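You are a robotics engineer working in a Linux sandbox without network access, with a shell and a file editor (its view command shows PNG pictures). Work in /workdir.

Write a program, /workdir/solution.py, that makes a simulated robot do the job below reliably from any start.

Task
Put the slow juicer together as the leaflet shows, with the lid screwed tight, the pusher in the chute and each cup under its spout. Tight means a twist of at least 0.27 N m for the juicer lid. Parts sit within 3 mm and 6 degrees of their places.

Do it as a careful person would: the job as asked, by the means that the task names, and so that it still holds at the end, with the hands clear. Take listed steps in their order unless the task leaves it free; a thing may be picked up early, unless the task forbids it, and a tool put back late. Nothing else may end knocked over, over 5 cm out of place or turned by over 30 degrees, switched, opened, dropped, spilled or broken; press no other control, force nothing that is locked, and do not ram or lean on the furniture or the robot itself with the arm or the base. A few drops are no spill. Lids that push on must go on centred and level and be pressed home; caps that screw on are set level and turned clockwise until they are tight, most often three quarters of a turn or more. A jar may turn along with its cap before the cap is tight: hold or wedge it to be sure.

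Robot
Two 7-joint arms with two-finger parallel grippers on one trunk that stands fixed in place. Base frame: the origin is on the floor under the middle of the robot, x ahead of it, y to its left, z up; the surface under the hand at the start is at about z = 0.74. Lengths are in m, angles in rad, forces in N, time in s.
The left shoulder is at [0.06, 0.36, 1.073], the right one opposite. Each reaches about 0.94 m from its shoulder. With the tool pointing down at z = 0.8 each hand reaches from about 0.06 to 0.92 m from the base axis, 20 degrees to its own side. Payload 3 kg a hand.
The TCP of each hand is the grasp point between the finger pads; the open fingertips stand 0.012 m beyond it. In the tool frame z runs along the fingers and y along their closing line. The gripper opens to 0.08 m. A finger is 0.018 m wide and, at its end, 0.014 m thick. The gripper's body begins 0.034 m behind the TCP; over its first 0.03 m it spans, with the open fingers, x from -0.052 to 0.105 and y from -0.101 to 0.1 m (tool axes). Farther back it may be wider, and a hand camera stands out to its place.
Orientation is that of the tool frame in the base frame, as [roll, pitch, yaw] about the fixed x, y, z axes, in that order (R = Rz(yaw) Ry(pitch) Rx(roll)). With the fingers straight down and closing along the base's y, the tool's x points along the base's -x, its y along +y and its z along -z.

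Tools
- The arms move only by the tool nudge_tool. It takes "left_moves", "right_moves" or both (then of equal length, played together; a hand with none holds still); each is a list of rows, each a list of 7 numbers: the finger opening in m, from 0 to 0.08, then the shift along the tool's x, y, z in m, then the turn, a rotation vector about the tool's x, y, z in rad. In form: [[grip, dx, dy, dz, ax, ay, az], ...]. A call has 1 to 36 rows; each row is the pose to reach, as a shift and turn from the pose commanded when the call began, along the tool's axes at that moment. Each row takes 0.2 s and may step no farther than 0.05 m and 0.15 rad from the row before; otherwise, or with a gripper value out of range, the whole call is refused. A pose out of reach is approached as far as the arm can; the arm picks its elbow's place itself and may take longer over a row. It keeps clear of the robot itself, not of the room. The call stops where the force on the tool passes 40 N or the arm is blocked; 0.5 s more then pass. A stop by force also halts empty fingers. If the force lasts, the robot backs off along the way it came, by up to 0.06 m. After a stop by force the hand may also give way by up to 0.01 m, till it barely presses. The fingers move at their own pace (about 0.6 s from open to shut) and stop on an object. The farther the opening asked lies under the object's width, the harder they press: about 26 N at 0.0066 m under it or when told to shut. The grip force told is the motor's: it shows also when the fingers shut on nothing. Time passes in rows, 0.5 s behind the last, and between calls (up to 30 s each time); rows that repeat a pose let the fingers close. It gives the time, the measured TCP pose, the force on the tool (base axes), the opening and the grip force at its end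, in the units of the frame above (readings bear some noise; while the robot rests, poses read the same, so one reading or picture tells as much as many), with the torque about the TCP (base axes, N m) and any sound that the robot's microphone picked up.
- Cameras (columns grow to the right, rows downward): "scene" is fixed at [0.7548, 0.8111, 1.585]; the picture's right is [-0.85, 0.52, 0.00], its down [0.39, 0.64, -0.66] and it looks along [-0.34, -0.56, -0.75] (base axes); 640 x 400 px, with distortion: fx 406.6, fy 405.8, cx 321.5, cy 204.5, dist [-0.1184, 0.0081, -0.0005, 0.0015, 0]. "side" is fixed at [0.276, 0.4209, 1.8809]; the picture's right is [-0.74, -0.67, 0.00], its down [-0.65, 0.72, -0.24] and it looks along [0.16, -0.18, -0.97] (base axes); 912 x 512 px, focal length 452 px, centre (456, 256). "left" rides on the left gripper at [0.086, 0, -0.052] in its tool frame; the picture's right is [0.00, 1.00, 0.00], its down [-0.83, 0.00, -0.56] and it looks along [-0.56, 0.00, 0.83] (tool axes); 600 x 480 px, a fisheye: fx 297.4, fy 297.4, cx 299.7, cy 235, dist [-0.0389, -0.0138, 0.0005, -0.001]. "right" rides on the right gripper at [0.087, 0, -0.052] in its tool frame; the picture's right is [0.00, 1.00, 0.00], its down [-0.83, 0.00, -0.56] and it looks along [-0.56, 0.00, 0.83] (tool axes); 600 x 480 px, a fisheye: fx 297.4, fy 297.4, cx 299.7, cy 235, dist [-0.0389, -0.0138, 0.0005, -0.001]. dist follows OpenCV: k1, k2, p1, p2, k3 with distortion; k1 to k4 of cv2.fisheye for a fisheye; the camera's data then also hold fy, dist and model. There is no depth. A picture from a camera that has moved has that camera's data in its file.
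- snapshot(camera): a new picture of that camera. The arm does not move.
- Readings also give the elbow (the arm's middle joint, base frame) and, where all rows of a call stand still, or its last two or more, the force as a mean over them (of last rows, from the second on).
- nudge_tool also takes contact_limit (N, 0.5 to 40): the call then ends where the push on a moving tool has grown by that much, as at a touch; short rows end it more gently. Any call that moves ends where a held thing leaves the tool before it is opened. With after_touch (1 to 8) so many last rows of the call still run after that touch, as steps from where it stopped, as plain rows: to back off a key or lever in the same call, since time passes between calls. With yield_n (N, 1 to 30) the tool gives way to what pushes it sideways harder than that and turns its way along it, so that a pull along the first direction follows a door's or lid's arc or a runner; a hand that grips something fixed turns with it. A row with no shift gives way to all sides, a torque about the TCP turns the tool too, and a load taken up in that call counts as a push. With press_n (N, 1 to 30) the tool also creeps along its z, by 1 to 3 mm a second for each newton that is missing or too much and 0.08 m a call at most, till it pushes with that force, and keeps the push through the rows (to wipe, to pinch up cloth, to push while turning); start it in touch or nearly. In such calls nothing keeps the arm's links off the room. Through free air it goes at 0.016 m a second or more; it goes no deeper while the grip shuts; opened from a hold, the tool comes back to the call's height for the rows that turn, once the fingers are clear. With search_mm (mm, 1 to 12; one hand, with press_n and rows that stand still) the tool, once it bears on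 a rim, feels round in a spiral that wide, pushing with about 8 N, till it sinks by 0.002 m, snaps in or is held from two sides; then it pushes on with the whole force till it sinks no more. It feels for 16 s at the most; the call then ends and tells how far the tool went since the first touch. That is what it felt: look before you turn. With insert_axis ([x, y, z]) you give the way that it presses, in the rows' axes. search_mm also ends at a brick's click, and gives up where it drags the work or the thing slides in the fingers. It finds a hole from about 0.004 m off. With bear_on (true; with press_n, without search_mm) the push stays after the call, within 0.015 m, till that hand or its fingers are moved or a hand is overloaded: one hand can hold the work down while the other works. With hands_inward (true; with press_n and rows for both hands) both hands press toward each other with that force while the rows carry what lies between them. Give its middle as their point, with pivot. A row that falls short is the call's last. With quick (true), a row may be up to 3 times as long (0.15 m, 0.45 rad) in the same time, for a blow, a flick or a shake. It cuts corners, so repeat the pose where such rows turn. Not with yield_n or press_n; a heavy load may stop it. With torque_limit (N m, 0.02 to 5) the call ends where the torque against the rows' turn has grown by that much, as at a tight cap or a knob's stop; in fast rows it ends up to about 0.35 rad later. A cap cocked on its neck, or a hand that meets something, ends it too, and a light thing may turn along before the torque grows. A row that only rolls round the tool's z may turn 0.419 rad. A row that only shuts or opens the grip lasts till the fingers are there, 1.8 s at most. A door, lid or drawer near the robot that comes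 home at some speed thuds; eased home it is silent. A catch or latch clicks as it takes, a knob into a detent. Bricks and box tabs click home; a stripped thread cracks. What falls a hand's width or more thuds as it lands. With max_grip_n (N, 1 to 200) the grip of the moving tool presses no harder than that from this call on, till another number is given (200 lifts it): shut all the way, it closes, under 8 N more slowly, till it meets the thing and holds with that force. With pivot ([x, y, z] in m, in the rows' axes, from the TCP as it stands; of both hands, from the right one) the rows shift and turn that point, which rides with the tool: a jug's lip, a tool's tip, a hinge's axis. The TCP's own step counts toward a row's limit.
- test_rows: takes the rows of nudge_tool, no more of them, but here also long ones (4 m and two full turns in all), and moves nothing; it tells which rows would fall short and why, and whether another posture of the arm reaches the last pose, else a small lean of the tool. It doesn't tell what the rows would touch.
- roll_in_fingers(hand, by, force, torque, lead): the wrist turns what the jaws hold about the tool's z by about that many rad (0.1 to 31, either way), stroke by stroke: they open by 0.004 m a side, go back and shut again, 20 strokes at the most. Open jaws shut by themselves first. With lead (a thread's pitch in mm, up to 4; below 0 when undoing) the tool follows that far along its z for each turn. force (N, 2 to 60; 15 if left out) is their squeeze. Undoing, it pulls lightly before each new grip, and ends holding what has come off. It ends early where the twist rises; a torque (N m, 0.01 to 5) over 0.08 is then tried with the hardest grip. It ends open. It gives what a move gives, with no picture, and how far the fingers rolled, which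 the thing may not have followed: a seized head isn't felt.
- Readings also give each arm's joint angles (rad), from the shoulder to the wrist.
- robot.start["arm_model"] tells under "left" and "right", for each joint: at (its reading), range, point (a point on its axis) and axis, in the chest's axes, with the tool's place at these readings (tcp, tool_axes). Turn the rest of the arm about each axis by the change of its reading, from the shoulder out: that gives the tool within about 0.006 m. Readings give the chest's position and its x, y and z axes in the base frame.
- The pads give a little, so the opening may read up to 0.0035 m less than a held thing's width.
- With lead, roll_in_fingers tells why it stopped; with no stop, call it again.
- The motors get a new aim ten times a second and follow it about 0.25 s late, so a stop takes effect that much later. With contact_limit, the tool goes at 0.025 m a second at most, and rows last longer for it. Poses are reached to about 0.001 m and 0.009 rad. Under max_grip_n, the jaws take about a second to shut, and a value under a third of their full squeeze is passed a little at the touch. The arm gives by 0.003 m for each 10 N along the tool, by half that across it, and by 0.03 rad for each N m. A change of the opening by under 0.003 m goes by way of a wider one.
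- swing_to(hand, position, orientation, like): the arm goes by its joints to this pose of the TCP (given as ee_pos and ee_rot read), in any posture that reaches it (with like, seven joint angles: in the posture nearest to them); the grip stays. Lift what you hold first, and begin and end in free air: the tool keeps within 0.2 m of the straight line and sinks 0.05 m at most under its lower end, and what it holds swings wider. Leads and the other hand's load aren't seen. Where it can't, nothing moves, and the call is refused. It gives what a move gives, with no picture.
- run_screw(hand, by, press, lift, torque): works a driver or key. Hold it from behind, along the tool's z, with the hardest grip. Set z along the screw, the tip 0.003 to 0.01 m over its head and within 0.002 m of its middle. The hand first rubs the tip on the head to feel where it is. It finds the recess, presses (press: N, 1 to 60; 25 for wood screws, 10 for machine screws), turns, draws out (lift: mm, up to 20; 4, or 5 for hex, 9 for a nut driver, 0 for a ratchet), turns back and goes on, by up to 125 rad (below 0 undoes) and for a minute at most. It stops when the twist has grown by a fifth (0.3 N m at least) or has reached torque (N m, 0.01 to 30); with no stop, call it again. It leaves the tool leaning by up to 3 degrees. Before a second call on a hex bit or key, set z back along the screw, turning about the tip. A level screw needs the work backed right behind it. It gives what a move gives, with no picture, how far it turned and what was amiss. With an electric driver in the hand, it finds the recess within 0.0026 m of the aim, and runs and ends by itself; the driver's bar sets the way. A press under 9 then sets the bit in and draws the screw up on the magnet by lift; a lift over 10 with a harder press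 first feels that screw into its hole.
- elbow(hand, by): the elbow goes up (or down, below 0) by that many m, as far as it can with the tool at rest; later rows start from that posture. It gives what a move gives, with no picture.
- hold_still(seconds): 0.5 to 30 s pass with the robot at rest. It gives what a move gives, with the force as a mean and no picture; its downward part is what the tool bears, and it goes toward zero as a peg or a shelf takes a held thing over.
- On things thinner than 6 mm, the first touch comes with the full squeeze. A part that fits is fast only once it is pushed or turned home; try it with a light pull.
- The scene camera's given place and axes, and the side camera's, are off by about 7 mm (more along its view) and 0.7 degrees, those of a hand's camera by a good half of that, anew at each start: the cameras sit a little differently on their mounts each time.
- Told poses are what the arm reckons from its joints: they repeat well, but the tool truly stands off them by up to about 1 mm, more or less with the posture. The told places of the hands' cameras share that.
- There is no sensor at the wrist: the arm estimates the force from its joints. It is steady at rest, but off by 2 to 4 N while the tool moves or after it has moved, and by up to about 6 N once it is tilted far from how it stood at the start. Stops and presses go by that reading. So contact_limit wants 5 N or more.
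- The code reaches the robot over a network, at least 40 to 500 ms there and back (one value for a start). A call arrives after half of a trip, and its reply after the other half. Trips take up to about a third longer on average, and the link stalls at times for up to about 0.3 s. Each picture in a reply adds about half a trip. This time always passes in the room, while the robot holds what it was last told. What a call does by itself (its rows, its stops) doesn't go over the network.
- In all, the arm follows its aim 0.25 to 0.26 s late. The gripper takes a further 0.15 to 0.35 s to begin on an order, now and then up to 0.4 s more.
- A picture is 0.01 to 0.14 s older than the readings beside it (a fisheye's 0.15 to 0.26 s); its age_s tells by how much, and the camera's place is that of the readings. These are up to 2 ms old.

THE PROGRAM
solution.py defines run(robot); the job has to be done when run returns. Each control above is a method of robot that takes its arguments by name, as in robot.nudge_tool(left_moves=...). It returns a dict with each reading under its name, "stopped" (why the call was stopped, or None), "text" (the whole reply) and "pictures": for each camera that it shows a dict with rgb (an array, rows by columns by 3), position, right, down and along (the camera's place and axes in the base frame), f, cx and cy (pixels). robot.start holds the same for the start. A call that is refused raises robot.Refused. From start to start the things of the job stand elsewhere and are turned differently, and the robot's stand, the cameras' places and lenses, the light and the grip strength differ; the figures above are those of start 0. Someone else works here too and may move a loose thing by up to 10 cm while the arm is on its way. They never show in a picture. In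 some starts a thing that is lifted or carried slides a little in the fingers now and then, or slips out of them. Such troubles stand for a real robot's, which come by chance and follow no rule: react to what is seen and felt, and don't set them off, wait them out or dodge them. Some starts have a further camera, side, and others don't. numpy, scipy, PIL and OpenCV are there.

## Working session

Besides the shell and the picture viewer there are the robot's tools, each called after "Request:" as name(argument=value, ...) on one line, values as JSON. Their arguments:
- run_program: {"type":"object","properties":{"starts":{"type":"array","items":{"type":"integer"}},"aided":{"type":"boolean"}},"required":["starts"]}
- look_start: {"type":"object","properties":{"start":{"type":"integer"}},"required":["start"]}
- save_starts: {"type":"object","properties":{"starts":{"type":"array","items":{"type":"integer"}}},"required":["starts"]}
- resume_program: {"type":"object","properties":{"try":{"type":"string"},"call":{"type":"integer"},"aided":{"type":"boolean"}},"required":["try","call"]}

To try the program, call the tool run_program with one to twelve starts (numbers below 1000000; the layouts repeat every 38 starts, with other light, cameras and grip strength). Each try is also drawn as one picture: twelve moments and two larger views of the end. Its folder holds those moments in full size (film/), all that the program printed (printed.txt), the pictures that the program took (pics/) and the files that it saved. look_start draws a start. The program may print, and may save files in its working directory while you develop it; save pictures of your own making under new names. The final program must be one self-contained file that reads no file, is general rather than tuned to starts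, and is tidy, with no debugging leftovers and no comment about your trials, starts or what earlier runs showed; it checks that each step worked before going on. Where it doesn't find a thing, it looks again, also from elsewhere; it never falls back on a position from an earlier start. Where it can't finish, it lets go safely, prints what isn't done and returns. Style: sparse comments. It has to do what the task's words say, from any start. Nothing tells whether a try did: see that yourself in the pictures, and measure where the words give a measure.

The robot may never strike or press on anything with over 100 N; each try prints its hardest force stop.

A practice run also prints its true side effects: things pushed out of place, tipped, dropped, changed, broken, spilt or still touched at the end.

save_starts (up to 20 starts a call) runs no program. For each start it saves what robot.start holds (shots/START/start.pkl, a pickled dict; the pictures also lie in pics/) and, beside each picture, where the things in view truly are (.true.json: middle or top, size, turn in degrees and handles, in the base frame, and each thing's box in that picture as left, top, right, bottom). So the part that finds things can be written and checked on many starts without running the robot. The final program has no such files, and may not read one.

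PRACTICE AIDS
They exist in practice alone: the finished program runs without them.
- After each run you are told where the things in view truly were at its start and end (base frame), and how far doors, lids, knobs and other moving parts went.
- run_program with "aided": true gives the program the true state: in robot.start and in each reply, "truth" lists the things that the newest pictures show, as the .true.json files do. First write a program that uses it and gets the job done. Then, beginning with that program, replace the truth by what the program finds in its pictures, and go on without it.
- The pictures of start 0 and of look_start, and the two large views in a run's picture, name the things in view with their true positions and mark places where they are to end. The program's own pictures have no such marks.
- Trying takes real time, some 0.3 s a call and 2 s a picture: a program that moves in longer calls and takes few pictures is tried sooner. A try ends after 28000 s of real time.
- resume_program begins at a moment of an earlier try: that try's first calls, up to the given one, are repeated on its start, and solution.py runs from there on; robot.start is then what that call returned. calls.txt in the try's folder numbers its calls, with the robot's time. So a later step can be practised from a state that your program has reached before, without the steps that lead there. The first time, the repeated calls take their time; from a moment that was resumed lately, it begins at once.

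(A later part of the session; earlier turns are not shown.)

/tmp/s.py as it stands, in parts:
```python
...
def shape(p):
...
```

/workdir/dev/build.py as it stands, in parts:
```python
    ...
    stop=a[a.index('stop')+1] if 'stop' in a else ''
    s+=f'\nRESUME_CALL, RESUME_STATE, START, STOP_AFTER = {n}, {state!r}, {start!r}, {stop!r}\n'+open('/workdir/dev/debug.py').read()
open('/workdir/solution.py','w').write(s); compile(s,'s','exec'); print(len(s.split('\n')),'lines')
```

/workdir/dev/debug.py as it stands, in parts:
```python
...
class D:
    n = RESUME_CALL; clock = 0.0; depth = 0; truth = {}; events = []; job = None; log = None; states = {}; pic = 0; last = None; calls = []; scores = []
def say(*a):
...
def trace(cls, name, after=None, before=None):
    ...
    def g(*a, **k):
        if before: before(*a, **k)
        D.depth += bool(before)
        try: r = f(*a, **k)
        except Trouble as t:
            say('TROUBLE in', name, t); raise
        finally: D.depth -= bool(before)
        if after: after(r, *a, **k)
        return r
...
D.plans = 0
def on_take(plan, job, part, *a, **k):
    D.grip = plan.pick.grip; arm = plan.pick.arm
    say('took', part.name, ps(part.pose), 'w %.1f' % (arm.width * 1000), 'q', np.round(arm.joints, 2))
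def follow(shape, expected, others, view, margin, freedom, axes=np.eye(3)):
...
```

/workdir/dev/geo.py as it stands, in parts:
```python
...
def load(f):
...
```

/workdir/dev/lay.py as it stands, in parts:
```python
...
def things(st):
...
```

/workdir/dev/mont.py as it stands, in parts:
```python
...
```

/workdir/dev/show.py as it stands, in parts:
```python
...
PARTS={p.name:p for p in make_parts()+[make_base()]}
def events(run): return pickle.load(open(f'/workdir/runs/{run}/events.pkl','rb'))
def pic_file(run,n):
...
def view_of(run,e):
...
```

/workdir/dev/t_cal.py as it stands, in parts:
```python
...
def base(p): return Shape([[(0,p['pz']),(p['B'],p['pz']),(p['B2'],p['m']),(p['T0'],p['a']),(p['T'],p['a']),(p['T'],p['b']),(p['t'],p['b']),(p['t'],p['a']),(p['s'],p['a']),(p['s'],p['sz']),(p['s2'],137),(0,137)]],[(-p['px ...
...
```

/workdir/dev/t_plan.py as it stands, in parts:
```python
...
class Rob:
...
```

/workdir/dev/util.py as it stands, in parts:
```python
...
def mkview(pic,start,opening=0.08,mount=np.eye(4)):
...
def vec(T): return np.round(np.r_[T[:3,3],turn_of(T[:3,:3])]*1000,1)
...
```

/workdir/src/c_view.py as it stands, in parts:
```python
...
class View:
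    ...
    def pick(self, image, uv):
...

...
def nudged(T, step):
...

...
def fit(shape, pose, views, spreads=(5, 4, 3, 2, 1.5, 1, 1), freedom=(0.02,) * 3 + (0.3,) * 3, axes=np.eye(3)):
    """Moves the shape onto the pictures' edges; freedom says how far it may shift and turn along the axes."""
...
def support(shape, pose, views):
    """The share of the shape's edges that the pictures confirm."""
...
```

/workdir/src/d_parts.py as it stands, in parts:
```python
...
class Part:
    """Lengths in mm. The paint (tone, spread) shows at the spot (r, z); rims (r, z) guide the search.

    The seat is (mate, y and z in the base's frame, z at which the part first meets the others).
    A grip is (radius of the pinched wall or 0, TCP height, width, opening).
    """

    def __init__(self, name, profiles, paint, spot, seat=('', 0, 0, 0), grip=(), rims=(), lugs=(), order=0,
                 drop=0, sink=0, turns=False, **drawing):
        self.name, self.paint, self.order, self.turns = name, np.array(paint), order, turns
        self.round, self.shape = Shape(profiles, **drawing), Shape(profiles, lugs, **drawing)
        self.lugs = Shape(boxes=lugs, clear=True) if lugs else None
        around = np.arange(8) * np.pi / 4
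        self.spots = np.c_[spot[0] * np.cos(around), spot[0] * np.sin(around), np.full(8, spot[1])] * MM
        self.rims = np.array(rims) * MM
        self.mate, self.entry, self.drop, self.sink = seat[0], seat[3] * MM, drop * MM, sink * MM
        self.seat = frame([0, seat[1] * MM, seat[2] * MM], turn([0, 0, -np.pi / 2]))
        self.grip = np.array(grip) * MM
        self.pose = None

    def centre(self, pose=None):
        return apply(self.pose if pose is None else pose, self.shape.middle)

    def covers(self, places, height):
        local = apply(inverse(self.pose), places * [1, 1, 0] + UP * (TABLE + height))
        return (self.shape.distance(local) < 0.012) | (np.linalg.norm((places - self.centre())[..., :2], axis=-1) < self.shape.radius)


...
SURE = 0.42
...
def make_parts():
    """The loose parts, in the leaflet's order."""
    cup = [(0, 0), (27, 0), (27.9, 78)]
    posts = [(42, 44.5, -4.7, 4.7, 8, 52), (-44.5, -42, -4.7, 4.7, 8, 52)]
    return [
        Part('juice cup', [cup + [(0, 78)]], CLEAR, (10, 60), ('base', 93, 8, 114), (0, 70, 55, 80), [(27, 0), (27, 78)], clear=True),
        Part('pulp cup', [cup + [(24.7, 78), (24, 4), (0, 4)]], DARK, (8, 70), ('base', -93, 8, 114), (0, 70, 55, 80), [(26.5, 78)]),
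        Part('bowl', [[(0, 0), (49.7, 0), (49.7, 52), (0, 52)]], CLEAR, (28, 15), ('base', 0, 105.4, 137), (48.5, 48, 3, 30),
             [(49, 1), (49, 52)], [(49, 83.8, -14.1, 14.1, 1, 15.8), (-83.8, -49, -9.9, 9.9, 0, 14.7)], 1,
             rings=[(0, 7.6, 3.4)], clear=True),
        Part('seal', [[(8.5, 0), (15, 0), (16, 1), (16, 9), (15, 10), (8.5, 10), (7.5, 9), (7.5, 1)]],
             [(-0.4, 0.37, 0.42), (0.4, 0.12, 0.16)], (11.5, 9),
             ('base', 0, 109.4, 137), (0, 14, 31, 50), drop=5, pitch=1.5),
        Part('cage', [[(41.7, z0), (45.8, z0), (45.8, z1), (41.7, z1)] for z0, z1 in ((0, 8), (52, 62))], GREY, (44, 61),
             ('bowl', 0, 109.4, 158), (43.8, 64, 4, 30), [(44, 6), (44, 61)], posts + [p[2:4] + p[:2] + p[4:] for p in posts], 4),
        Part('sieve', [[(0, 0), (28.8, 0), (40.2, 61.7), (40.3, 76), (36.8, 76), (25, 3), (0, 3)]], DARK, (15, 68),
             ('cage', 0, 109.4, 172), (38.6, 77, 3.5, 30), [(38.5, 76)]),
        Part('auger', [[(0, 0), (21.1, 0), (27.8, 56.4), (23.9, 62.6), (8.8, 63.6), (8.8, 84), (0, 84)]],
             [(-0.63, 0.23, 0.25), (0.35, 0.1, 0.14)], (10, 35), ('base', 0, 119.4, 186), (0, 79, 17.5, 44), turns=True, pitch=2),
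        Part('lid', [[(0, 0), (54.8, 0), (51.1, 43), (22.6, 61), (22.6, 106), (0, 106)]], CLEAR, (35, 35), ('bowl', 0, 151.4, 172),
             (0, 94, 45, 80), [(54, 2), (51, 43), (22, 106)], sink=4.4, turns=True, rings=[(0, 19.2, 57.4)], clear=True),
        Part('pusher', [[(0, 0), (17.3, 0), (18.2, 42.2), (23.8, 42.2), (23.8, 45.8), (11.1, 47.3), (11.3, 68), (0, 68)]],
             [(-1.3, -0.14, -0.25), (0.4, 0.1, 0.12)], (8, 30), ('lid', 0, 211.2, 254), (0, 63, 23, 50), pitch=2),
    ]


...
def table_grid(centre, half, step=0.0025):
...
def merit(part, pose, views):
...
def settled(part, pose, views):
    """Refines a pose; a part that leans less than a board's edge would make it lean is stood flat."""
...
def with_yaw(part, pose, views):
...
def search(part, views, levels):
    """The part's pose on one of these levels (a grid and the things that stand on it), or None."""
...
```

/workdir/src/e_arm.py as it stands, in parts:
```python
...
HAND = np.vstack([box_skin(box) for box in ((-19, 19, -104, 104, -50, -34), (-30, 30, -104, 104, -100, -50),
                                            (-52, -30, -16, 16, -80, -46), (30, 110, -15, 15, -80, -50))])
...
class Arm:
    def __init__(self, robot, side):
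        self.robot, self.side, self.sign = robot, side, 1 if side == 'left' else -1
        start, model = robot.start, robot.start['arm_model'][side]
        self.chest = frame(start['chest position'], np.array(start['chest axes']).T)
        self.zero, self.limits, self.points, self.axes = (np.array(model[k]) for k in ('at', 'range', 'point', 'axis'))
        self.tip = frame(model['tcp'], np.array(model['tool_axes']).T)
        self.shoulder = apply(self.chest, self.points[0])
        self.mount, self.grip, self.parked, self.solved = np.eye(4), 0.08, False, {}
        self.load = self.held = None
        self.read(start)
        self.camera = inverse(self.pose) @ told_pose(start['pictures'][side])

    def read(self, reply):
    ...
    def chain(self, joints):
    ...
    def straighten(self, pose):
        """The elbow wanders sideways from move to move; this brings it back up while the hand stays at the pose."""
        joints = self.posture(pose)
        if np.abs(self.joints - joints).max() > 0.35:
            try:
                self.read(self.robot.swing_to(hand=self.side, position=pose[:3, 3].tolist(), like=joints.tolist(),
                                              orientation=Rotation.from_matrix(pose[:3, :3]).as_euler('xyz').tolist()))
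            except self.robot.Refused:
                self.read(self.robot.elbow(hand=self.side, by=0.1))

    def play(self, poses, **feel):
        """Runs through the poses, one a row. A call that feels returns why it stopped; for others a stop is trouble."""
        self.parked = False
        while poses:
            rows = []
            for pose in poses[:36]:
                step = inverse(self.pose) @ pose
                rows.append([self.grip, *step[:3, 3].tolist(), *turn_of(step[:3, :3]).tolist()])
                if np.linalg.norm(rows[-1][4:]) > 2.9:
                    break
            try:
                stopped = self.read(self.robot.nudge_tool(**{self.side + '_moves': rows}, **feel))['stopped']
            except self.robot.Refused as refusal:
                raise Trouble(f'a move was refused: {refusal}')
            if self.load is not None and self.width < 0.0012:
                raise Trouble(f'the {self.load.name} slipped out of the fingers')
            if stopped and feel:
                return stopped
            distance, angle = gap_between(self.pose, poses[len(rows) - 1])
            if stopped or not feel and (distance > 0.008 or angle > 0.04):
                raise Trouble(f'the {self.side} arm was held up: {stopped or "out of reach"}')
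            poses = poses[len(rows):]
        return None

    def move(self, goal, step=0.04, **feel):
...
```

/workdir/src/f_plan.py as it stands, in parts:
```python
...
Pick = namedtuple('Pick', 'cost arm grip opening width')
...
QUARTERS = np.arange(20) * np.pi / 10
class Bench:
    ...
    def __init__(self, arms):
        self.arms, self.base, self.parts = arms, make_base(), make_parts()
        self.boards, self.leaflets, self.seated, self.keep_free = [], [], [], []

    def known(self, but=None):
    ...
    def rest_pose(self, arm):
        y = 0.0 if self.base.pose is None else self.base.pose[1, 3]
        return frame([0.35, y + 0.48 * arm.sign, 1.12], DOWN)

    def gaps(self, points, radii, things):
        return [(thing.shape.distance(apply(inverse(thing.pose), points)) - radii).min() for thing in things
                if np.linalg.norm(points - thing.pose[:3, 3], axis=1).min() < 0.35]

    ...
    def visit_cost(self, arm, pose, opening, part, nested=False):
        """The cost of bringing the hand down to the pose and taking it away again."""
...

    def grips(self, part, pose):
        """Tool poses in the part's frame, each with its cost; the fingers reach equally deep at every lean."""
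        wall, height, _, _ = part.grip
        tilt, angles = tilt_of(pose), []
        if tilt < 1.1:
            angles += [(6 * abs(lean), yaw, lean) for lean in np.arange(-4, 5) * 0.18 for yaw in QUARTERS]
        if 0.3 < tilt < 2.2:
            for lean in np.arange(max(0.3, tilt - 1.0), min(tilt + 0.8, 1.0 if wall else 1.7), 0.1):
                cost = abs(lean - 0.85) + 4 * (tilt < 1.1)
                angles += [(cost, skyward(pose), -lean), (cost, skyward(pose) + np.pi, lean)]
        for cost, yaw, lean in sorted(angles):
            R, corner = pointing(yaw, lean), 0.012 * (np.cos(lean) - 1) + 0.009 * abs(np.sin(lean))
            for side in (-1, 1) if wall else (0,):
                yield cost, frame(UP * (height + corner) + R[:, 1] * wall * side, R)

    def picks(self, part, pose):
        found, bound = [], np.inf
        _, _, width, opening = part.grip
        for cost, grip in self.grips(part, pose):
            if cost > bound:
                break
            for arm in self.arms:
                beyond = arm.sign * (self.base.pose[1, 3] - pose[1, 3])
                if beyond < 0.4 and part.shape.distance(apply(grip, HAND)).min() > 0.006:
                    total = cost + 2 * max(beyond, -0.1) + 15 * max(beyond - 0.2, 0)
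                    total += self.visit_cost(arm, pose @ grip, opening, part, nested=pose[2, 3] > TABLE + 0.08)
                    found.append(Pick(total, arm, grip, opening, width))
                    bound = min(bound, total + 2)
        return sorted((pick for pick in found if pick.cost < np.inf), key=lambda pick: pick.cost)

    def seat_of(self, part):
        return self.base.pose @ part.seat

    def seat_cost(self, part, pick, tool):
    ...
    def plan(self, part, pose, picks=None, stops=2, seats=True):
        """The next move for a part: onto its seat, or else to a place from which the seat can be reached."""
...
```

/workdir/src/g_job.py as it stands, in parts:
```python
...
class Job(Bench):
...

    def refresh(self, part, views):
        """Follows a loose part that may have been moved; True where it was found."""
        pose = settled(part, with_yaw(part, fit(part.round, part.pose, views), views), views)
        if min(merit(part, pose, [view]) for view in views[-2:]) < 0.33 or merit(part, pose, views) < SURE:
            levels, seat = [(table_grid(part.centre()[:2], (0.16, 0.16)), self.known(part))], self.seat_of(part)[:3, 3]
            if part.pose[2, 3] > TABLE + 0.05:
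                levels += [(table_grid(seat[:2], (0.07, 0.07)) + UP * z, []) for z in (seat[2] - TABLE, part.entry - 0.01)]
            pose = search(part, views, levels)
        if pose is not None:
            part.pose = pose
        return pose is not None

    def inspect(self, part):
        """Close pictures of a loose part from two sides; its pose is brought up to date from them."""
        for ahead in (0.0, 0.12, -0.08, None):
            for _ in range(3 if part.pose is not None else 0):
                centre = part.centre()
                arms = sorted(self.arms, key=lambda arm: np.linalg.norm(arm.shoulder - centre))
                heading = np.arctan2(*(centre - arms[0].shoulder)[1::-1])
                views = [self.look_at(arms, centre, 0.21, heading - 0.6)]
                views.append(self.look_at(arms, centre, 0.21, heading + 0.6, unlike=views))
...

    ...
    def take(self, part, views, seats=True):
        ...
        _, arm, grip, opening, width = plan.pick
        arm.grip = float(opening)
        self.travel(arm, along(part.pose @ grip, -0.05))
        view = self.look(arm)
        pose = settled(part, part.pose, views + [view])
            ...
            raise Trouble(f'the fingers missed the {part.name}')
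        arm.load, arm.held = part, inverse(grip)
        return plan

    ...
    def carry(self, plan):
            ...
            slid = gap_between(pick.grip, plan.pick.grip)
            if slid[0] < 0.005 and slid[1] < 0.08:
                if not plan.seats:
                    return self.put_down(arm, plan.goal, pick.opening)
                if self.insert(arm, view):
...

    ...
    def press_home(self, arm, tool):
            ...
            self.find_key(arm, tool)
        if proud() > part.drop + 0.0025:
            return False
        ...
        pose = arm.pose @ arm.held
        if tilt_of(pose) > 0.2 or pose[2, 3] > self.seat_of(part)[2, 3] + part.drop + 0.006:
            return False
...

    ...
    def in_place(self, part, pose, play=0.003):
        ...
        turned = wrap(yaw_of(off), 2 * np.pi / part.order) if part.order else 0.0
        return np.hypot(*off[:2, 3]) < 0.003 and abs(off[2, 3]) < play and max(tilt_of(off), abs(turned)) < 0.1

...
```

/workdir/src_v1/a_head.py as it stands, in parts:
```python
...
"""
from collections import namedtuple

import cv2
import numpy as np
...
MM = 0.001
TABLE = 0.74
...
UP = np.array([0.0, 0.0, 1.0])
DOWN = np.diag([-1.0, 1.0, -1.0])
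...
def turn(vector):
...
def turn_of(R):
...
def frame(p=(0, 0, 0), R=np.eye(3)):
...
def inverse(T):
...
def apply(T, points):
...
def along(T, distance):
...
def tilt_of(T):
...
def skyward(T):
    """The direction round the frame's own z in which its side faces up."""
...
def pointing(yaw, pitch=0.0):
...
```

View /workdir/v/a.png

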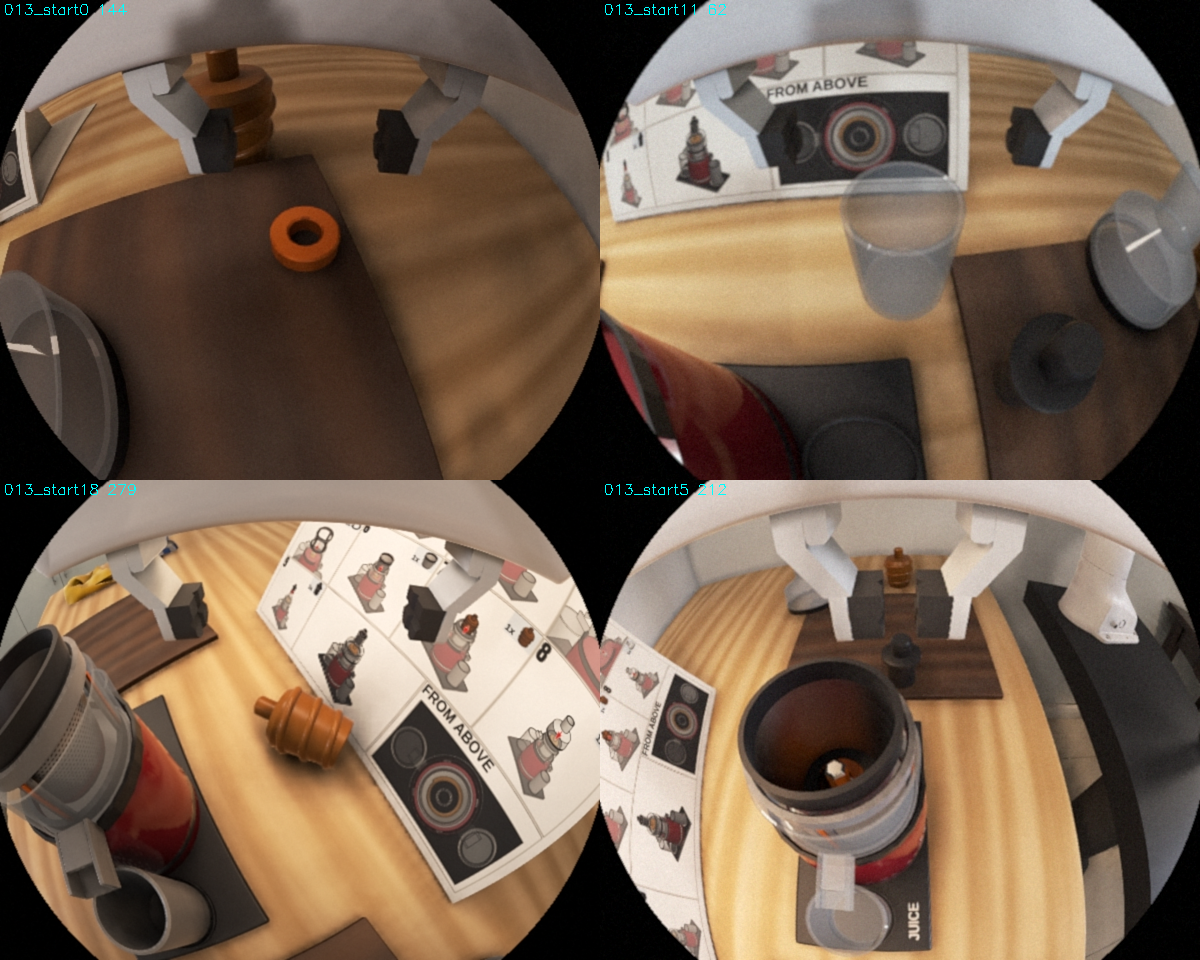

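```bash
cd /workdir/dev && python3 - <<'E'
from show import *
C=pickle.load(open('/workdir/runs/013_start0/calls.pkl','rb'))
for n,name,k,r in C[:3]:
    print(n,name,{a:(np.round(b,2) if not a.endswith('moves') else len(b)) for a,b in k.items() if a!='hand'},r['right_ee_pos'],r['right_elbow'],r['right_joint angles'],r['clock'])
# elbow extremes relative to the base, over all runs
from lay import things
for run in sorted(glob.glob('/workdir/runs/013_*')):
    st=int(run.split('start')[1]); b=things(st)['slow juicer base']['centre']; C=pickle.load(open(run+'/calls.pkl','rb'))
    e=np.array([r['right_elbow'] for _,_,_,r in C]); k=e[:,1].argmin(); l=np.array([r['left_elbow'] for _,_,_,r in C])
    print(st,'base y',b[1],'right elbow min y-by %.3f'%(e[k,1]-b[1]),e[k],'call',C[k][0],'left max %.2f'%(l[:,1].max()-b[1]),'swings',sum(c[1]=='swing_to' for c in C))
E
```

```text
1 nudge_tool {'right_moves': 17} [0.3502, -0.4795, 1.1203] [-0.123, -0.3939, 1.341] [0.035, -0.841, -0.342, 2.632, -0.262, 1.33, -0.136] 4.0
2 swing_to {'position': array([ 0.35, -0.48,  1.12]), 'like': array([-0.39, -0.79, -0.  ,  2.64, -0.  ,  1.29, -0.39]), 'orientation': array([3.14, 0.  , 3.14])} [0.3495, -0.4791, 1.1226] [-0.0989, -0.3061, 1.353] [-0.344, -0.794, -0.037, 2.637, -0.033, 1.297, -0.365] 5.6
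3 nudge_tool {'right_moves': 2} [0.3503, -0.4797, 1.1206] [-0.098, -0.3058, 1.3539] [-0.346, -0.792, -0.037, 2.642, -0.031, 1.286, -0.36] 6.5
0 base y 0.1 right elbow min y-by -0.547 [ 0.049 -0.447  1.388] call 285 left max 0.36 swings 13
11 base y 0.0 right elbow min y-by -0.372 [ 0.102 -0.372  1.397] call 31 left max 0.37 swings 6
13 base y -0.05 right elbow min y-by -0.371 [ 0.245 -0.421  1.335] call 84 left max 0.43 swings 23
14 base y -0.05 right elbow min y-by -0.417 [ 0.312 -0.467  1.251] call 85 left max 0.46 swings 8
15 base y 0.1 right elbow min y-by -0.568 [ 0.059 -0.468  1.381] call 314 left max 0.34 swings 10
17 base y -0.05 right elbow min y-by -0.440 [ 0.281 -0.49   1.275] call 161 left max 0.47 swings 13
18 base y -0.05 right elbow min y-by -0.436 [ 0.286 -0.486  1.272] call 157 left max 0.46 swings 10
2 base y -0.1 right elbow min y-by -0.435 [ 0.273 -0.535  1.248] call 224 left max 0.50 swings 10
4 base y -0.05 right elbow min y-by -0.399 [-0.124 -0.449  1.328] call 405 left max 0.48 swings 20
5 base y 0.05 right elbow min y-by -0.478 [ 0.036 -0.428  1.392] call 264 left max 0.38 swings 21
7 base y -0.1 right elbow min y-by -0.327 [-0.004 -0.427  1.386] call 84 left max 0.60 swings 16
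9 base y 0.0 right elbow min y-by -0.429 [-0.125 -0.429  1.333] call 99 left max 0.42 swings 17
```

```bash
cd /workdir/dev && python3 - <<'E'
from show import *
def P(r,s): return frame(r[s+'_ee_pos'],Rotation.from_euler('xyz',r[s+'_ee_rot']).as_matrix())
rows=[]
for run in ('013_start4','013_start2','013_start14'):
    C=pickle.load(open(f'/workdir/runs/{run}/calls.pkl','rb')); prev=None
    for n,name,k,r in C:
        if name=='nudge_tool' and prev is not None and not r['stopped'] and len(k)==1:
            s='left' if 'left_moves' in k else 'right'; m=np.array(k[s+'_moves'][-1]); goal=P(prev,s)@frame(m[1:4],turn(m[4:])); d=P(r,s)[:3,3]-goal[:3,3]
            rows.append((run,n,s,np.linalg.norm(m[1:4]),d,turn_of(P(r,s)[:3,:3]@goal[:3,:3].T),goal[:3,3]-P(prev,s)[:3,3]))
        prev=r
for lo,hi in ((0,1e-5),(1e-5,0.003),(0.003,0.04),(0.04,2)):
    R=[x for x in rows if lo<=x[3]<hi]; print(lo,hi,len(R),'pos sd',np.round(np.std([x[4] for x in R],0)*1000,2),'rot sd',np.round(np.std([x[5] for x in R],0)*1000,1))
for x in [x for x in rows if x[0]=='013_start4' and 148<x[1]<185]: print(x[1],np.round(x[6]*1000,1),'err',np.round(x[4]*1000,1),np.round(x[5]*1000))
E
```

```text
0 1e-05 65 pos sd [0.2  0.41 0.5 ] rot sd [1.9 1.7 3.2]
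1e-05 0.003 207 pos sd [0.39 0.41 0.42] rot sd [3.1 3.3 2.9]
0.003 0.04 191 pos sd [0.4  0.41 0.45] rot sd [3.1 2.9 3. ]
0.04 2 217 pos sd [0.82 0.55 0.94] rot sd [3.  3.4 3.9]
149 [-115.1  303.5  138.7] err [ 0.9  0.6 -0.5] [ 2.  4. -2.]
151 [  0.    0.2 -13. ] err [0.3 0.2 0.1] [ 5. -4.  0.]
153 [  1.   -1.  -27.5] err [-0.8  0.3  0. ] [ 4.  3. -0.]
155 [0.  0.8 0.3] err [ 0.7  0.1 -0.2] [-3. -1.  6.]
157 [-0.3 -0.3 -0.1] err [-0.9 -0.1  0.2] [-1. -1. -0.]
160 [-0.  0. 29.] err [ 0.2 -0.2 -0.1] [0. 0. 0.]
162 [-0.2  0.4 -3.7] err [0.  0.1 0.1] [ 3.  3. -0.]
165 [-0.   0.  28.1] err [-0.3  0.5  0.2] [0. 0. 0.]
167 [ 0.   0.1 -3.9] err [-0.1  0.3  0.2] [-1. -8. -0.]
169 [ 0.7 -1.1 -0. ] err [ 0.4 -0.9 -1. ] [1. 4. 0.]
171 [0.7 0.5 0.6] err [-0.   0.4  0.5] [2. 3. 0.]
173 [ 0.   0.  12.6] err [ 0.4 -0.1  0.3] [0. 0. 0.]
175 [-0.6  0.4 -4.2] err [0.1 0.5 0.3] [ -5. -10.  -5.]
177 [-1.2 -0.8 -0.2] err [-0.2 -0.1 -0.1] [ 2.  5. -2.]
179 [ 0.   0.  12.6] err [-0.9 -0.7 -0.1] [-4.  7.  0.]
181 [ 1.8  0.  -3.4] err [0.1 0.2 0.1] [-2. -5. -0.]
183 [-0.3  1.1 -0.2] err [ 0.2 -0.5 -0.2] [0. 5. 0.]
```

```bash
cd /workdir/dev && python3 - <<'E'
from show import *
for run in sorted(glob.glob('/workdir/runs/013_*')):
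    C=pickle.load(open(run+'/calls.pkl','rb'))
    for (n,name,k,r),(_,_,_,p) in zip(C[1:3],C[:2]):
        if name=='swing_to' and k['hand']=='right': print(run[-7:],n,p['right_joint angles'],'->',r['right_joint angles'],'dt %.1f'%(r['clock']-p['clock']),r['right_ee_pos'],bool(r['stopped']))
E
cd /workdir; python3 - <<'E'
import cv2,glob,numpy as np
f=sorted(glob.glob('runs/013_start0/film/*')); print([x.split('/')[-1] for x in f][:4])
a=cv2.imread('start0/pics/000_side.png'); b=cv2.imread(f[1]); print(a.shape,b.shape)
b=cv2.resize(b,(int(b.shape[1]*512/b.shape[0]),512)); cv2.imwrite('v/a.png',np.hstack([a,b]))
E
```

```text
_start0 2 [0.035, -0.841, -0.342, 2.632, -0.262, 1.33, -0.136] -> [-0.344, -0.794, -0.037, 2.637, -0.033, 1.297, -0.365] dt 1.6 [0.3495, -0.4791, 1.1226] True
['00_0s.png', '01_26s.png', '02_49s.png', '03_94s.png']
(512, 912, 3) (400, 640, 3)
```

View /workdir/v/a.png

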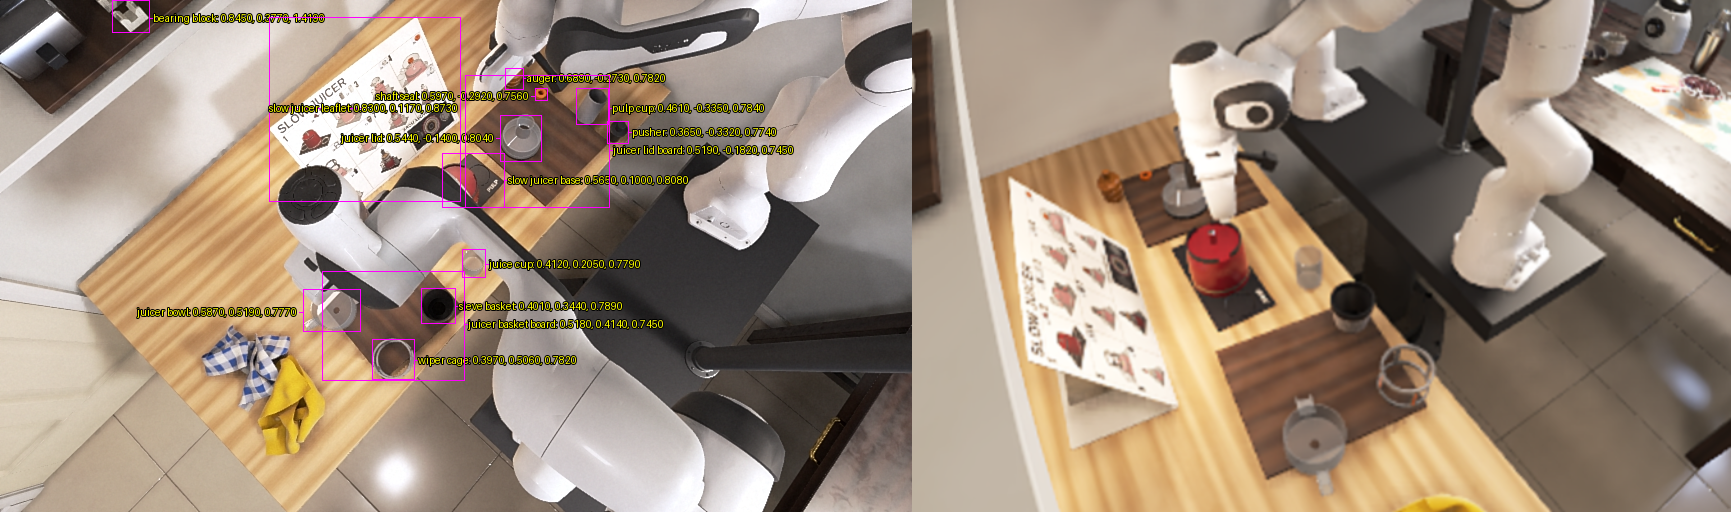

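```bash
cd /workdir/dev && python3 - <<'E'
from t_plan import *
out=[]
for run in sorted(glob.glob('/workdir/runs/013_*')):
    st=int(run.split('start')[1]); J=Job(Rob(st)); C=pickle.load(open(run+'/calls.pkl','rb'))
    for (n,name,k,r),(_,_,_,p) in zip(C[1:],C):
        if name=='swing_to':
            s=k['hand']; A=J.arms[s=='right']; a=np.array(p[s+'_joint angles']); b=np.array(k['like']); T0=A.chain(a)[0]
            d=np.array([apply(A.chain(a+t*(b-a))[0],HAND)-apply(T0,HAND) for t in (0.25,0.5,0.75)])
            out.append((np.linalg.norm(d,axis=-1).max(),d[...,2].min(),d[...,1].min(),np.abs(b-a).max(),r['clock']-p['clock'],np.abs(np.array(r[s+'_joint angles'])-b).max(),st,n))
o=np.array(out); print(o[0]); print(np.percentile(o[:,:6],[10,50,90,100],axis=0)); print(o[np.argsort(-o[:,0])[:6]])
E
cd /workdir; cut -c1-200 runs/013_start4/log.txt | sed -n '/===== seal/,/put_down/p' | grep "gauge\|target" | sed 's/true t/T/' | head -14
```

```text
[0.006 0.003 0.    0.428 1.6   0.049 0.    2.   ]
[[ 0.001 -0.008 -0.002  0.364  1.4    0.004]
 [ 0.004 -0.    -0.001  0.45   1.6    0.019]
 [ 0.011  0.003  0.     0.602  1.9    0.242]
 [ 0.062  0.009  0.002  0.969  2.4    0.514]]
[[  0.062  -0.058  -0.009   0.969   2.4     0.054   7.    100.   ]
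 [  0.019   0.009   0.002   0.754   2.      0.004   4.    406.   ]
 [  0.018  -0.017   0.001   0.525   1.7     0.012   2.    225.   ]
 [  0.016   0.008   0.002   0.683   2.      0.028   7.     59.   ]
 [  0.014   0.007  -0.001   0.744   2.      0.005  15.    315.   ]
 [  0.014  -0.013  -0.002   0.59    1.7     0.026   0.    245.   ]]
152   240    gauge p[461.8 -50.5 169.5] t3.2 y-1 | err[-2.  0. -0.] T8 y137.0 slid [-0.  -0.9 -2.3] [-60.  14.  12.] s0 0.51 max 0.56 k9 w 31.7
152   240    target [463.4 -51.5] base [463.4 -51.5]
154   242    gauge p[462.6 -50.9 141.7] t2.7 y-1 | err[-1.  0. -1.] T5 y137.0 slid [ 0.  -1.1 -2.2] [-103.   20.   24.] s0 0.70 max 0.70 k0 w 31.7
154   242    target [463.1 -50.1] base [463.1 -50.1]
156   243    gauge p[463.1 -50.3 142.2] t1.8 y-1 | err[-2. -0. -1.] T3 y138.0 slid [ 0.2 -1.2 -2.3] [-127.   19.   30.] s0 0.75 max 0.76 k0 w 31.7
156   243    target [463.  -50.6] base [463.  -50.6]
158   245    gauge p[462.3 -50.6 142.1] t1.5 y-2 | err[-2.  0.  0.] T1 y138.0 slid [ 0.2 -1.3 -2.3] [-138.   21.   33.] s0 0.78 max 0.78 k0 w 31.7
161   249    gauge p[463.5 -51.2 145.8] t2.2 y-2 | err[-1. -0. -0.] T1 y138.0 slid [ 0.  -1.3 -2.2] [-144.   22.   35.] s0 0.79 max 0.79 k0 w 31.7
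161   249    target [463.4 -50.7] base [463.4 -50.7]
163   250    gauge p[463.3 -50.6 142.2] t2.3 y-2 | err[-2.  0. -1.] T1 y138.0 slid [ 0.1 -1.3 -2.2] [-147.   21.   36.] s0 0.78 max 0.78 k0 w 31.7
163   250    target [463.1 -50.6] base [463.1 -50.6]
166   255    gauge p[462.9 -49.8 146.2] t2.0 y-2 | err[-2.  0. -1.] T0 y138.0 slid [-0.  -1.3 -2.2] [-148.   22.   36.] s0 0.79 max 0.80 k0 w 31.7
166   255    target [463.  -49.7] base [463.  -49.7]
168   256    gauge p[463.  -49.7 142.3] t2.4 y-2 | err[-2.  0. -1.] T1 y138.0 slid [ 0.1 -1.3 -2.2] [-149.   21.   37.] s0 0.78 max 0.78 k0 w 31.7
```

```bash
cd /workdir && python3 - <<'E'
def sub(path, old, new, count=1):
    s=open(path).read(); assert old in s, (path, old[:60]); open(path,'w').write(s.replace(old,new,count))
def between(path, a, b, new):
    s=open(path).read(); i=s.index(a); j=s.index(b,i) if b else len(s); open(path,'w').write(s[:i]+new+s[j:])
d,e,f,g=['src/'+n for n in ('d_parts.py','e_arm.py','f_plan.py','g_job.py')]
between(f,"        y = 0.0 if self.base.pose is None","    def gaps(",'''        y = 0.38 * arm.sign if self.base.pose is None else self.base.pose[1, 3] + 0.48 * arm.sign
        return frame([0.33, y, 1.28], DOWN)

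''')
between(e,"        if np.abs(self.joints - joints).max() > 0.35:","    def play(",'''        if np.abs(self.joints - joints).max() < 0.35:
            return
        distance, angle = gap_between(self.chain((self.joints + joints) / 2)[0], pose)
        if distance + 0.1 * angle < 0.02:
            with suppress(self.robot.Refused):
                return self.read(self.robot.swing_to(hand=self.side, position=pose[:3, 3].tolist(), like=joints.tolist(),
                                                     orientation=Rotation.from_matrix(pose[:3, :3]).as_euler('xyz').tolist()))
        with suppress(self.robot.Refused):
            self.read(self.robot.elbow(hand=self.side, by=0.1))

''')
sub('src/a_head.py','from collections import namedtuple\n','from collections import namedtuple\nfrom contextlib import suppress\n')
sub(e,"        self.load = self.held = None\n","        self.load = self.held = None\n        self.squint = 0.0\n")
# grips
sub(d,"    A grip is (radius of the pinched wall or 0, TCP height, width, opening).","    A grip is (radius of the pinched wall or 0, TCP height, width, opening); the girth is a grip for when the part lies.")
sub(d,"grip=(), rims=(), lugs=(), order=0,\n                 drop","grip=(), rims=(), lugs=(), order=0,\n                 girth=None, drop")
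sub(d,"        self.grip = np.array(grip) * MM\n","        self.grip, self.girth = np.array(grip) * MM, girth and np.array(girth) * MM\n")
sub(d,"[(27, 0), (27, 78)], clear=True)","[(27, 0), (27, 78)], girth=(0, 42, 55, 72), clear=True)")
sub(d,"(0, 70, 55, 80), [(26.5, 78)])","(0, 70, 55, 80), [(26.5, 78)], girth=(0, 42, 55, 72))")
sub(d,"(0, 79, 17.5, 44), turns=True","(0, 79, 17.5, 44), girth=(0, 42, 53, 72), turns=True")
sub(d,"(0, 63, 23, 50), pitch=2)","(0, 63, 23, 50), girth=(0, 26, 36, 54), pitch=2)")
between(f,"    def grips(","    def seat_of(",'''    def grips(self, part, pose):
        """Tool poses in the part's frame, cheapest first, with opening and width; the fingers reach equally deep at every lean."""
        tilt, offers = tilt_of(pose), []
        if tilt < 1.1:
            offers += [(6 * abs(lean), yaw, lean, part.grip) for lean in np.arange(-4, 5) * 0.18 for yaw in QUARTERS]
        if 0.3 < tilt < 2.2:
            for hold in [part.grip] + [part.girth] * (tilt > 1.1 and part.girth is not None):
                for lean in np.arange(max(0.3, tilt - 1.0), min(tilt + 0.9, 1.0 if hold[0] else 2.4), 0.12):
                    for roll in (0, 0.25, -0.25, 0.5, -0.5, 0.8, -0.8):
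                        cost, yaw = abs(lean - 0.85) + 3 * abs(roll) + 4 * (tilt < 1.1) + 2 * (hold is part.girth), skyward(pose) + roll
                        offers += [(cost, yaw, -lean, hold), (cost, yaw + np.pi, lean, hold)]
        for cost, yaw, lean, (wall, height, width, opening) in sorted(offers, key=lambda offer: offer[:3]):
            R, corner = pointing(yaw, lean), 0.012 * (max(np.cos(lean), 0) - 1) + 0.009 * abs(np.sin(lean))
            for side in (-1, 1) if wall else (0,):
                yield cost, frame(UP * (height + corner) + R[:, 1] * wall * side, R), opening, width

    def picks(self, part, pose):
        found, bound = [], np.inf
        for cost, grip, opening, width in self.grips(part, pose):
            if cost > bound:
                break
            for arm in self.arms:
                beyond, tool = arm.sign * (self.base.pose[1, 3] - pose[1, 3]), pose @ grip
                if beyond < 0.4 and part.shape.distance(apply(grip, HAND)).min() > 0.006:
                    total = cost + 2 * max(beyond, -0.1) + 15 * max(beyond - 0.2, 0)
                    total += self.visit_cost(arm, tool, opening, part, nested=pose[2, 3] > TABLE + 0.08)
                    for distance, angle in (gap_between(tool, old) for by, old in self.tried if by is arm):
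                        total += 3 * (distance < 0.03 and angle < 0.6)
                    found.append(Pick(total, arm, grip, opening, width))
                    bound = min(bound, total + 2)
        return sorted((pick for pick in found if pick.cost < np.inf), key=lambda pick: pick.cost)

''')
sub(f,"self.boards, self.leaflets, self.seated, self.keep_free = [], [], [], []","self.boards, self.leaflets, self.seated, self.keep_free, self.tried = [], [], [], [], []")
sub(g,"        arm.grip = float(opening)\n","        arm.grip = float(opening)\n        self.tried.append((arm, part.pose @ grip))\n")
sub(g,"        arm.load, arm.held = part, inverse(grip)\n","        arm.load, arm.held, self.tried = part, inverse(grip), []\n")
sub(g,'''        part.pose = pose
        arm.move(along(pose @ grip, -0.035))
        arm.move(pose @ grip, contact_limit=10)
        if gap_between(arm.pose, pose @ grip)[0] > 0.003:''','''        part.pose, tool = pose, pose @ grip @ frame([0, -arm.squint, 0])
        arm.move(along(tool, -0.035))
        arm.move(tool, contact_limit=10)
        if gap_between(arm.pose, tool)[0] > 0.003:''')
sub(g,'''            if slid[0] < 0.005 and slid[1] < 0.08:
''','''            if slid[0] < 0.005 and slid[1] < 0.08:
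                arm.squint = np.clip(apply(arm.held, plan.pick.grip[:3, 3])[1], -0.002, 0.002)
''')
sub(g,"if proud() > part.drop + 0.0025:","if proud() > 2 * part.drop + 0.0025:")
sub(g,"self.seat_of(part)[2, 3] + part.drop + 0.006:","self.seat_of(part)[2, 3] + 2 * part.drop + 0.006:")
sub(g,"return np.hypot(*off[:2, 3]) < 0.003 and","return np.hypot(*off[:2, 3]) < (0.0035 if 'cup' in part.name else 0.006) and")
between(g,"    def refresh(","    def inspect(",'''    def refresh(self, part, views):
        """Follows a loose part that may have been moved or have fallen; True where it was found."""
        levels, seat = [(table_grid(part.centre()[:2], (0.16, 0.16)), self.known(part))], self.seat_of(part)
        if np.linalg.norm(part.centre()[:2] - seat[:2, 3]) < 0.05:
            levels += [(table_grid(seat[:2, 3], (0.07, 0.07)) + UP * z, []) for z in (part.seat[2, 3], part.entry - 0.01)]
            pose, other = fit(part.shape, with_yaw(part, seat, views), views), search(part, views, levels)
            if support(part.shape, pose, views) < (SURE if other is None else merit(part, other, views) - 0.05):
                pose = other
        else:
            pose = settled(part, with_yaw(part, fit(part.round, part.pose, views), views), views)
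            if min(merit(part, pose, [view]) for view in views) < 0.33 or merit(part, pose, views) < SURE:
                pose = search(part, views, levels)
        if pose is not None:
            part.pose = pose
        return pose is not None

''')
p='dev/debug.py'
sub(p,"def on_take(","_support = support\ndef support(*a):\n    D.sup = _support(*a); return D.sup\ndef on_take(")
sub(p,"'w %.1f' % (arm.width * 1000), 'q',","'pre %.2f' % D.sup, 'w %.1f' % (arm.width * 1000), 'q',")
sub(p,"say('TROUBLE in', name, t); raise","\n            if not hasattr(t, 'told'): say('TROUBLE in', name, t, 'sup %.2f' % D.sup); t.told = 1\n            raise".lstrip())
sub(p,"pic = 0; last = None;","pic = 0; sup = 0; last = None;")
E
python3 dev/build.py; cd dev; python3 - <<'E'
from show import *
for run in sorted(glob.glob('/workdir/runs/013_*')):
    run=run.split('/')[-1]; L=open(f'/workdir/runs/{run}/log.txt').read().split('\n'); E=events(run); out=[]
    snaps=[int(l.split()[0]) for l in open(f'/workdir/runs/{run}/calls.txt') if 'snapshot' in l]; st=int(run.split('start')[1])
    for l in L:
        if ' took ' in l or 'in take' in l and 'moved' in l:
            n=int(l.split()[0]); e=[e for e in E if e['kind']=='inspect' and e['pic']<n][-1]; k=max(s for s in snaps if s<=n); P=PARTS[e['name']]
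            if not ('moved' in l or 'juice' in l or 'bowl' in l or 'lid' in l or 'auger' in l): continue
            pic=load(pic_file(run,k)); side='left' if 'left' in pic['file'] else 'right'; m=[x for x in E if x['side']==side][0]['mount']
            v=mkview(pic,st,P.grip[3],m); T=fit(P.shape,e['pose'],[v],(3,2,1.5,1,1),(0.002,)*3+(1e-4,1e-4,0.05))
            ctl=np.mean([support(P.shape,nudged(T,np.r_[d,0,0,0,0]),[v]) for d in ([.008,0],[-.008,0],[0,.008],[0,-.008])])
            out.append('%s%s %.2f/%.2f'%(e['name'][:5],'*MOVED' if 'moved' in l else '',support(P.shape,T,[v]),ctl))
    print(run[4:],' | '.join(out[:7]))
E
```

```text
1469 lines
start0 juice 0.68/0.07 | bowl 0.62/0.09 | auger 0.59/0.13 | lid 0.55/0.12Traceback (most recent call last):
  File "<stdin>", line 9, in <module>
IndexError: list index out of range
```

```bash
cd /workdir/dev; python3 - <<'E'
from show import *
import re
for run in sorted(glob.glob('/workdir/runs/013_*'))[1:]:
    run=run.split('/')[-1]; L=open(f'/workdir/runs/{run}/log.txt').read().split('\n'); E=events(run); out=[]
    S=pickle.load(open(f'/workdir/runs/{run}/states.pkl','rb'))['juice cup'][1]
    snaps=[int(l.split()[0]) for l in open(f'/workdir/runs/{run}/calls.txt') if 'snapshot' in l]; st=int(run.split('start')[1])
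    for l in L:
        if ' took ' in l or 'in take' in l and 'moved' in l:
            n=int(l.split()[0]); e=[e for e in E if e['kind']=='inspect' and e['pic']<n][-1]; k=max(s for s in snaps if s<=n); P=PARTS[e['name']]
            if not ('moved' in l or 'juice' in l or 'bowl' in l or 'lid' in l or 'auger' in l): continue
            pic=load(pic_file(run,k)); side='left' if 'left' in pic['file'].split('/')[-1] else 'right'; m=S['arms'][side=='right']['mount']
            v=mkview(pic,st,P.grip[3],m); T=fit(P.shape,e['pose'],[v],(3,2,1.5,1,1),(0.002,)*3+(1e-4,1e-4,0.05))
            ctl=np.mean([support(P.shape,nudged(T,np.r_[d,0,0,0,0]),[v]) for d in ([.008,0],[-.008,0],[0,.008],[0,-.008])])
            out.append('%s%s %.2f/%.2f'%(e['name'][:5],'*MOVED' if 'moved' in l else '',support(P.shape,T,[v]),ctl))
    print(run[4:],' | '.join(out[:5]))
E
```

```text
start11 juice*MOVED 0.62/0.07 | juice*MOVED 0.61/0.09 | juice*MOVED 0.61/0.09 | juice*MOVED 0.64/0.07 | juice*MOVED 0.61/0.08
start13 juice 0.73/0.09 | bowl 0.67/0.09
start14 juice 0.71/0.06 | bowl 0.59/0.14 | auger 0.49/0.13 | lid 0.53/0.10
start15 juice 0.76/0.13 | pulp *MOVED 0.03/0.04 | bowl 0.62/0.09 | auger 0.58/0.14 | lid 0.59/0.12
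start17 juice 0.76/0.13 | bowl*MOVED 0.01/0.02 | bowl 0.61/0.12 | auger 0.58/0.13 | lid 0.64/0.15
start18 juice 0.74/0.09 | bowl 0.57/0.10 | bowl 0.57/0.11 | auger 0.57/0.12
start2 juice 0.75/0.09 | bowl 0.63/0.12 | auger 0.67/0.15 | auger 0.57/0.12 | lid 0.58/0.13
start4 juice 0.74/0.07 | bowl 0.60/0.09 | auger*MOVED 0.06/0.03 | auger 0.57/0.13 | auger 0.59/0.12
start5 juice 0.75/0.11 | bowl 0.62/0.09
start7 juice 0.74/0.08 | bowl 0.62/0.13 | auger 0.59/0.12 | lid 0.57/0.11
start9 juice 0.78/0.07 | bowl 0.53/0.08 | bowl 0.54/0.07 | auger 0.56/0.15 | auger 0.58/0.12
```

```bash
cd /workdir/dev; python3 - <<'E'
from show import *
run='013_start11'; E=events(run); S=pickle.load(open(f'/workdir/runs/{run}/states.pkl','rb'))['juice cup'][1]; P=PARTS['juice cup']; e=E[1]
print([ (x['pic'],x['side']) for x in E[:2]], vec(e['pose']))
v=mkview(load(pic_file(run,62)),11,0.08,S['arms'][0]['mount']); print(v.side)
V=[view_of(run,x) for x in E[:2]]
for T in (fit(P.shape,e['pose'],[v],(3,2,1.5,1,1),(0.002,)*3+(1e-4,1e-4,0.05)),settled(P,e['pose'],V+[v]),e['pose']): print(vec(T),[round(support(P.shape,T,[x]),2) for x in V+[v]])
E
grep -h "mount\|base p" /workdir/runs/013_start11/log.txt | cut -c1-120; cd /workdir; grep -h "^ *[0-9]* *[0-9]*  base p" runs/013_*/log.txt | cut -c1-80 | awk 'NR%2==0' | tr '\n' ' ' | sed 's/true t0 y-90.0//g; s/t0.0//g'
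```

```text
[(54, 'right'), (57, 'right')] [ 679.1 -130.2  739.8   -0.    -0.   199.3]
left
[ 681.  -130.8  740.2   -0.    -0.   199.2] [np.float64(0.38), np.float64(0.27), np.float64(0.62)]
[ 679.7 -130.4  740.    -0.    -0.   185.1] [np.float64(0.63), np.float64(0.49), np.float64(0.31)]
[ 679.1 -130.2  739.8   -0.    -0.   199.3] [np.float64(0.64), np.float64(0.59), np.float64(0.25)]
  5     7  base p[567.7  -4.1   0. ] t0.0 y1 | err[ 3. -4.  0.] true t0 y-90.0
 51    66  base p[563.8  -0.6   0. ] t0.0 y0 | err[-1. -1.  0.] true t0 y-90.0
 51    66  mount [ 2.3  1.8 -1.9] [ 2.  -1.1  7. ]
 51    66  mount [-1.9 -0.4  2.1] [ 2.6 -6.5 -3.2]
 52    63  base p[564.2 100.5   0. ]  y-0 | err[-1.  0.  0.]   51    66  base p[563.8  -0.6   0. ]  y0 | err[-1. -1.  0.]   52    63  base p[516.1 -49.7   0. ]  y0 | err[1. 0. 0.]   50    60  base p[663.3 -49.2   0. ]  y-0 | err[-2.  1.  0.]   52    66  base p[615.3 100.8   0. ]  y0 | err[0. 1. 0.]   51    73  base p[564.  -49.4   0. ]  y0 | err[-1.  1.  0.]   50    64  base p[565.9 -50.9   0. ]  y0 | err[ 1. -1.  0.]   50    60  base p[ 616.3 -100.2    0. ]  y0 | err[ 1. -0.  0.] true t0 y-90.  51    58  base p[463.  -51.1   0. ]  y-0 | err[-2. -1.  0.]   51    74  base p[513.8  49.7   0. ]  y0 | err[-1. -0.  0.]   51    71  base p[464.8 -98.2   0. ]  y0 | err[-0.  2.  0.]   50    59  base p[514.2  -0.5   0. ]  y0 | err[-1. -0.  0.]  
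```

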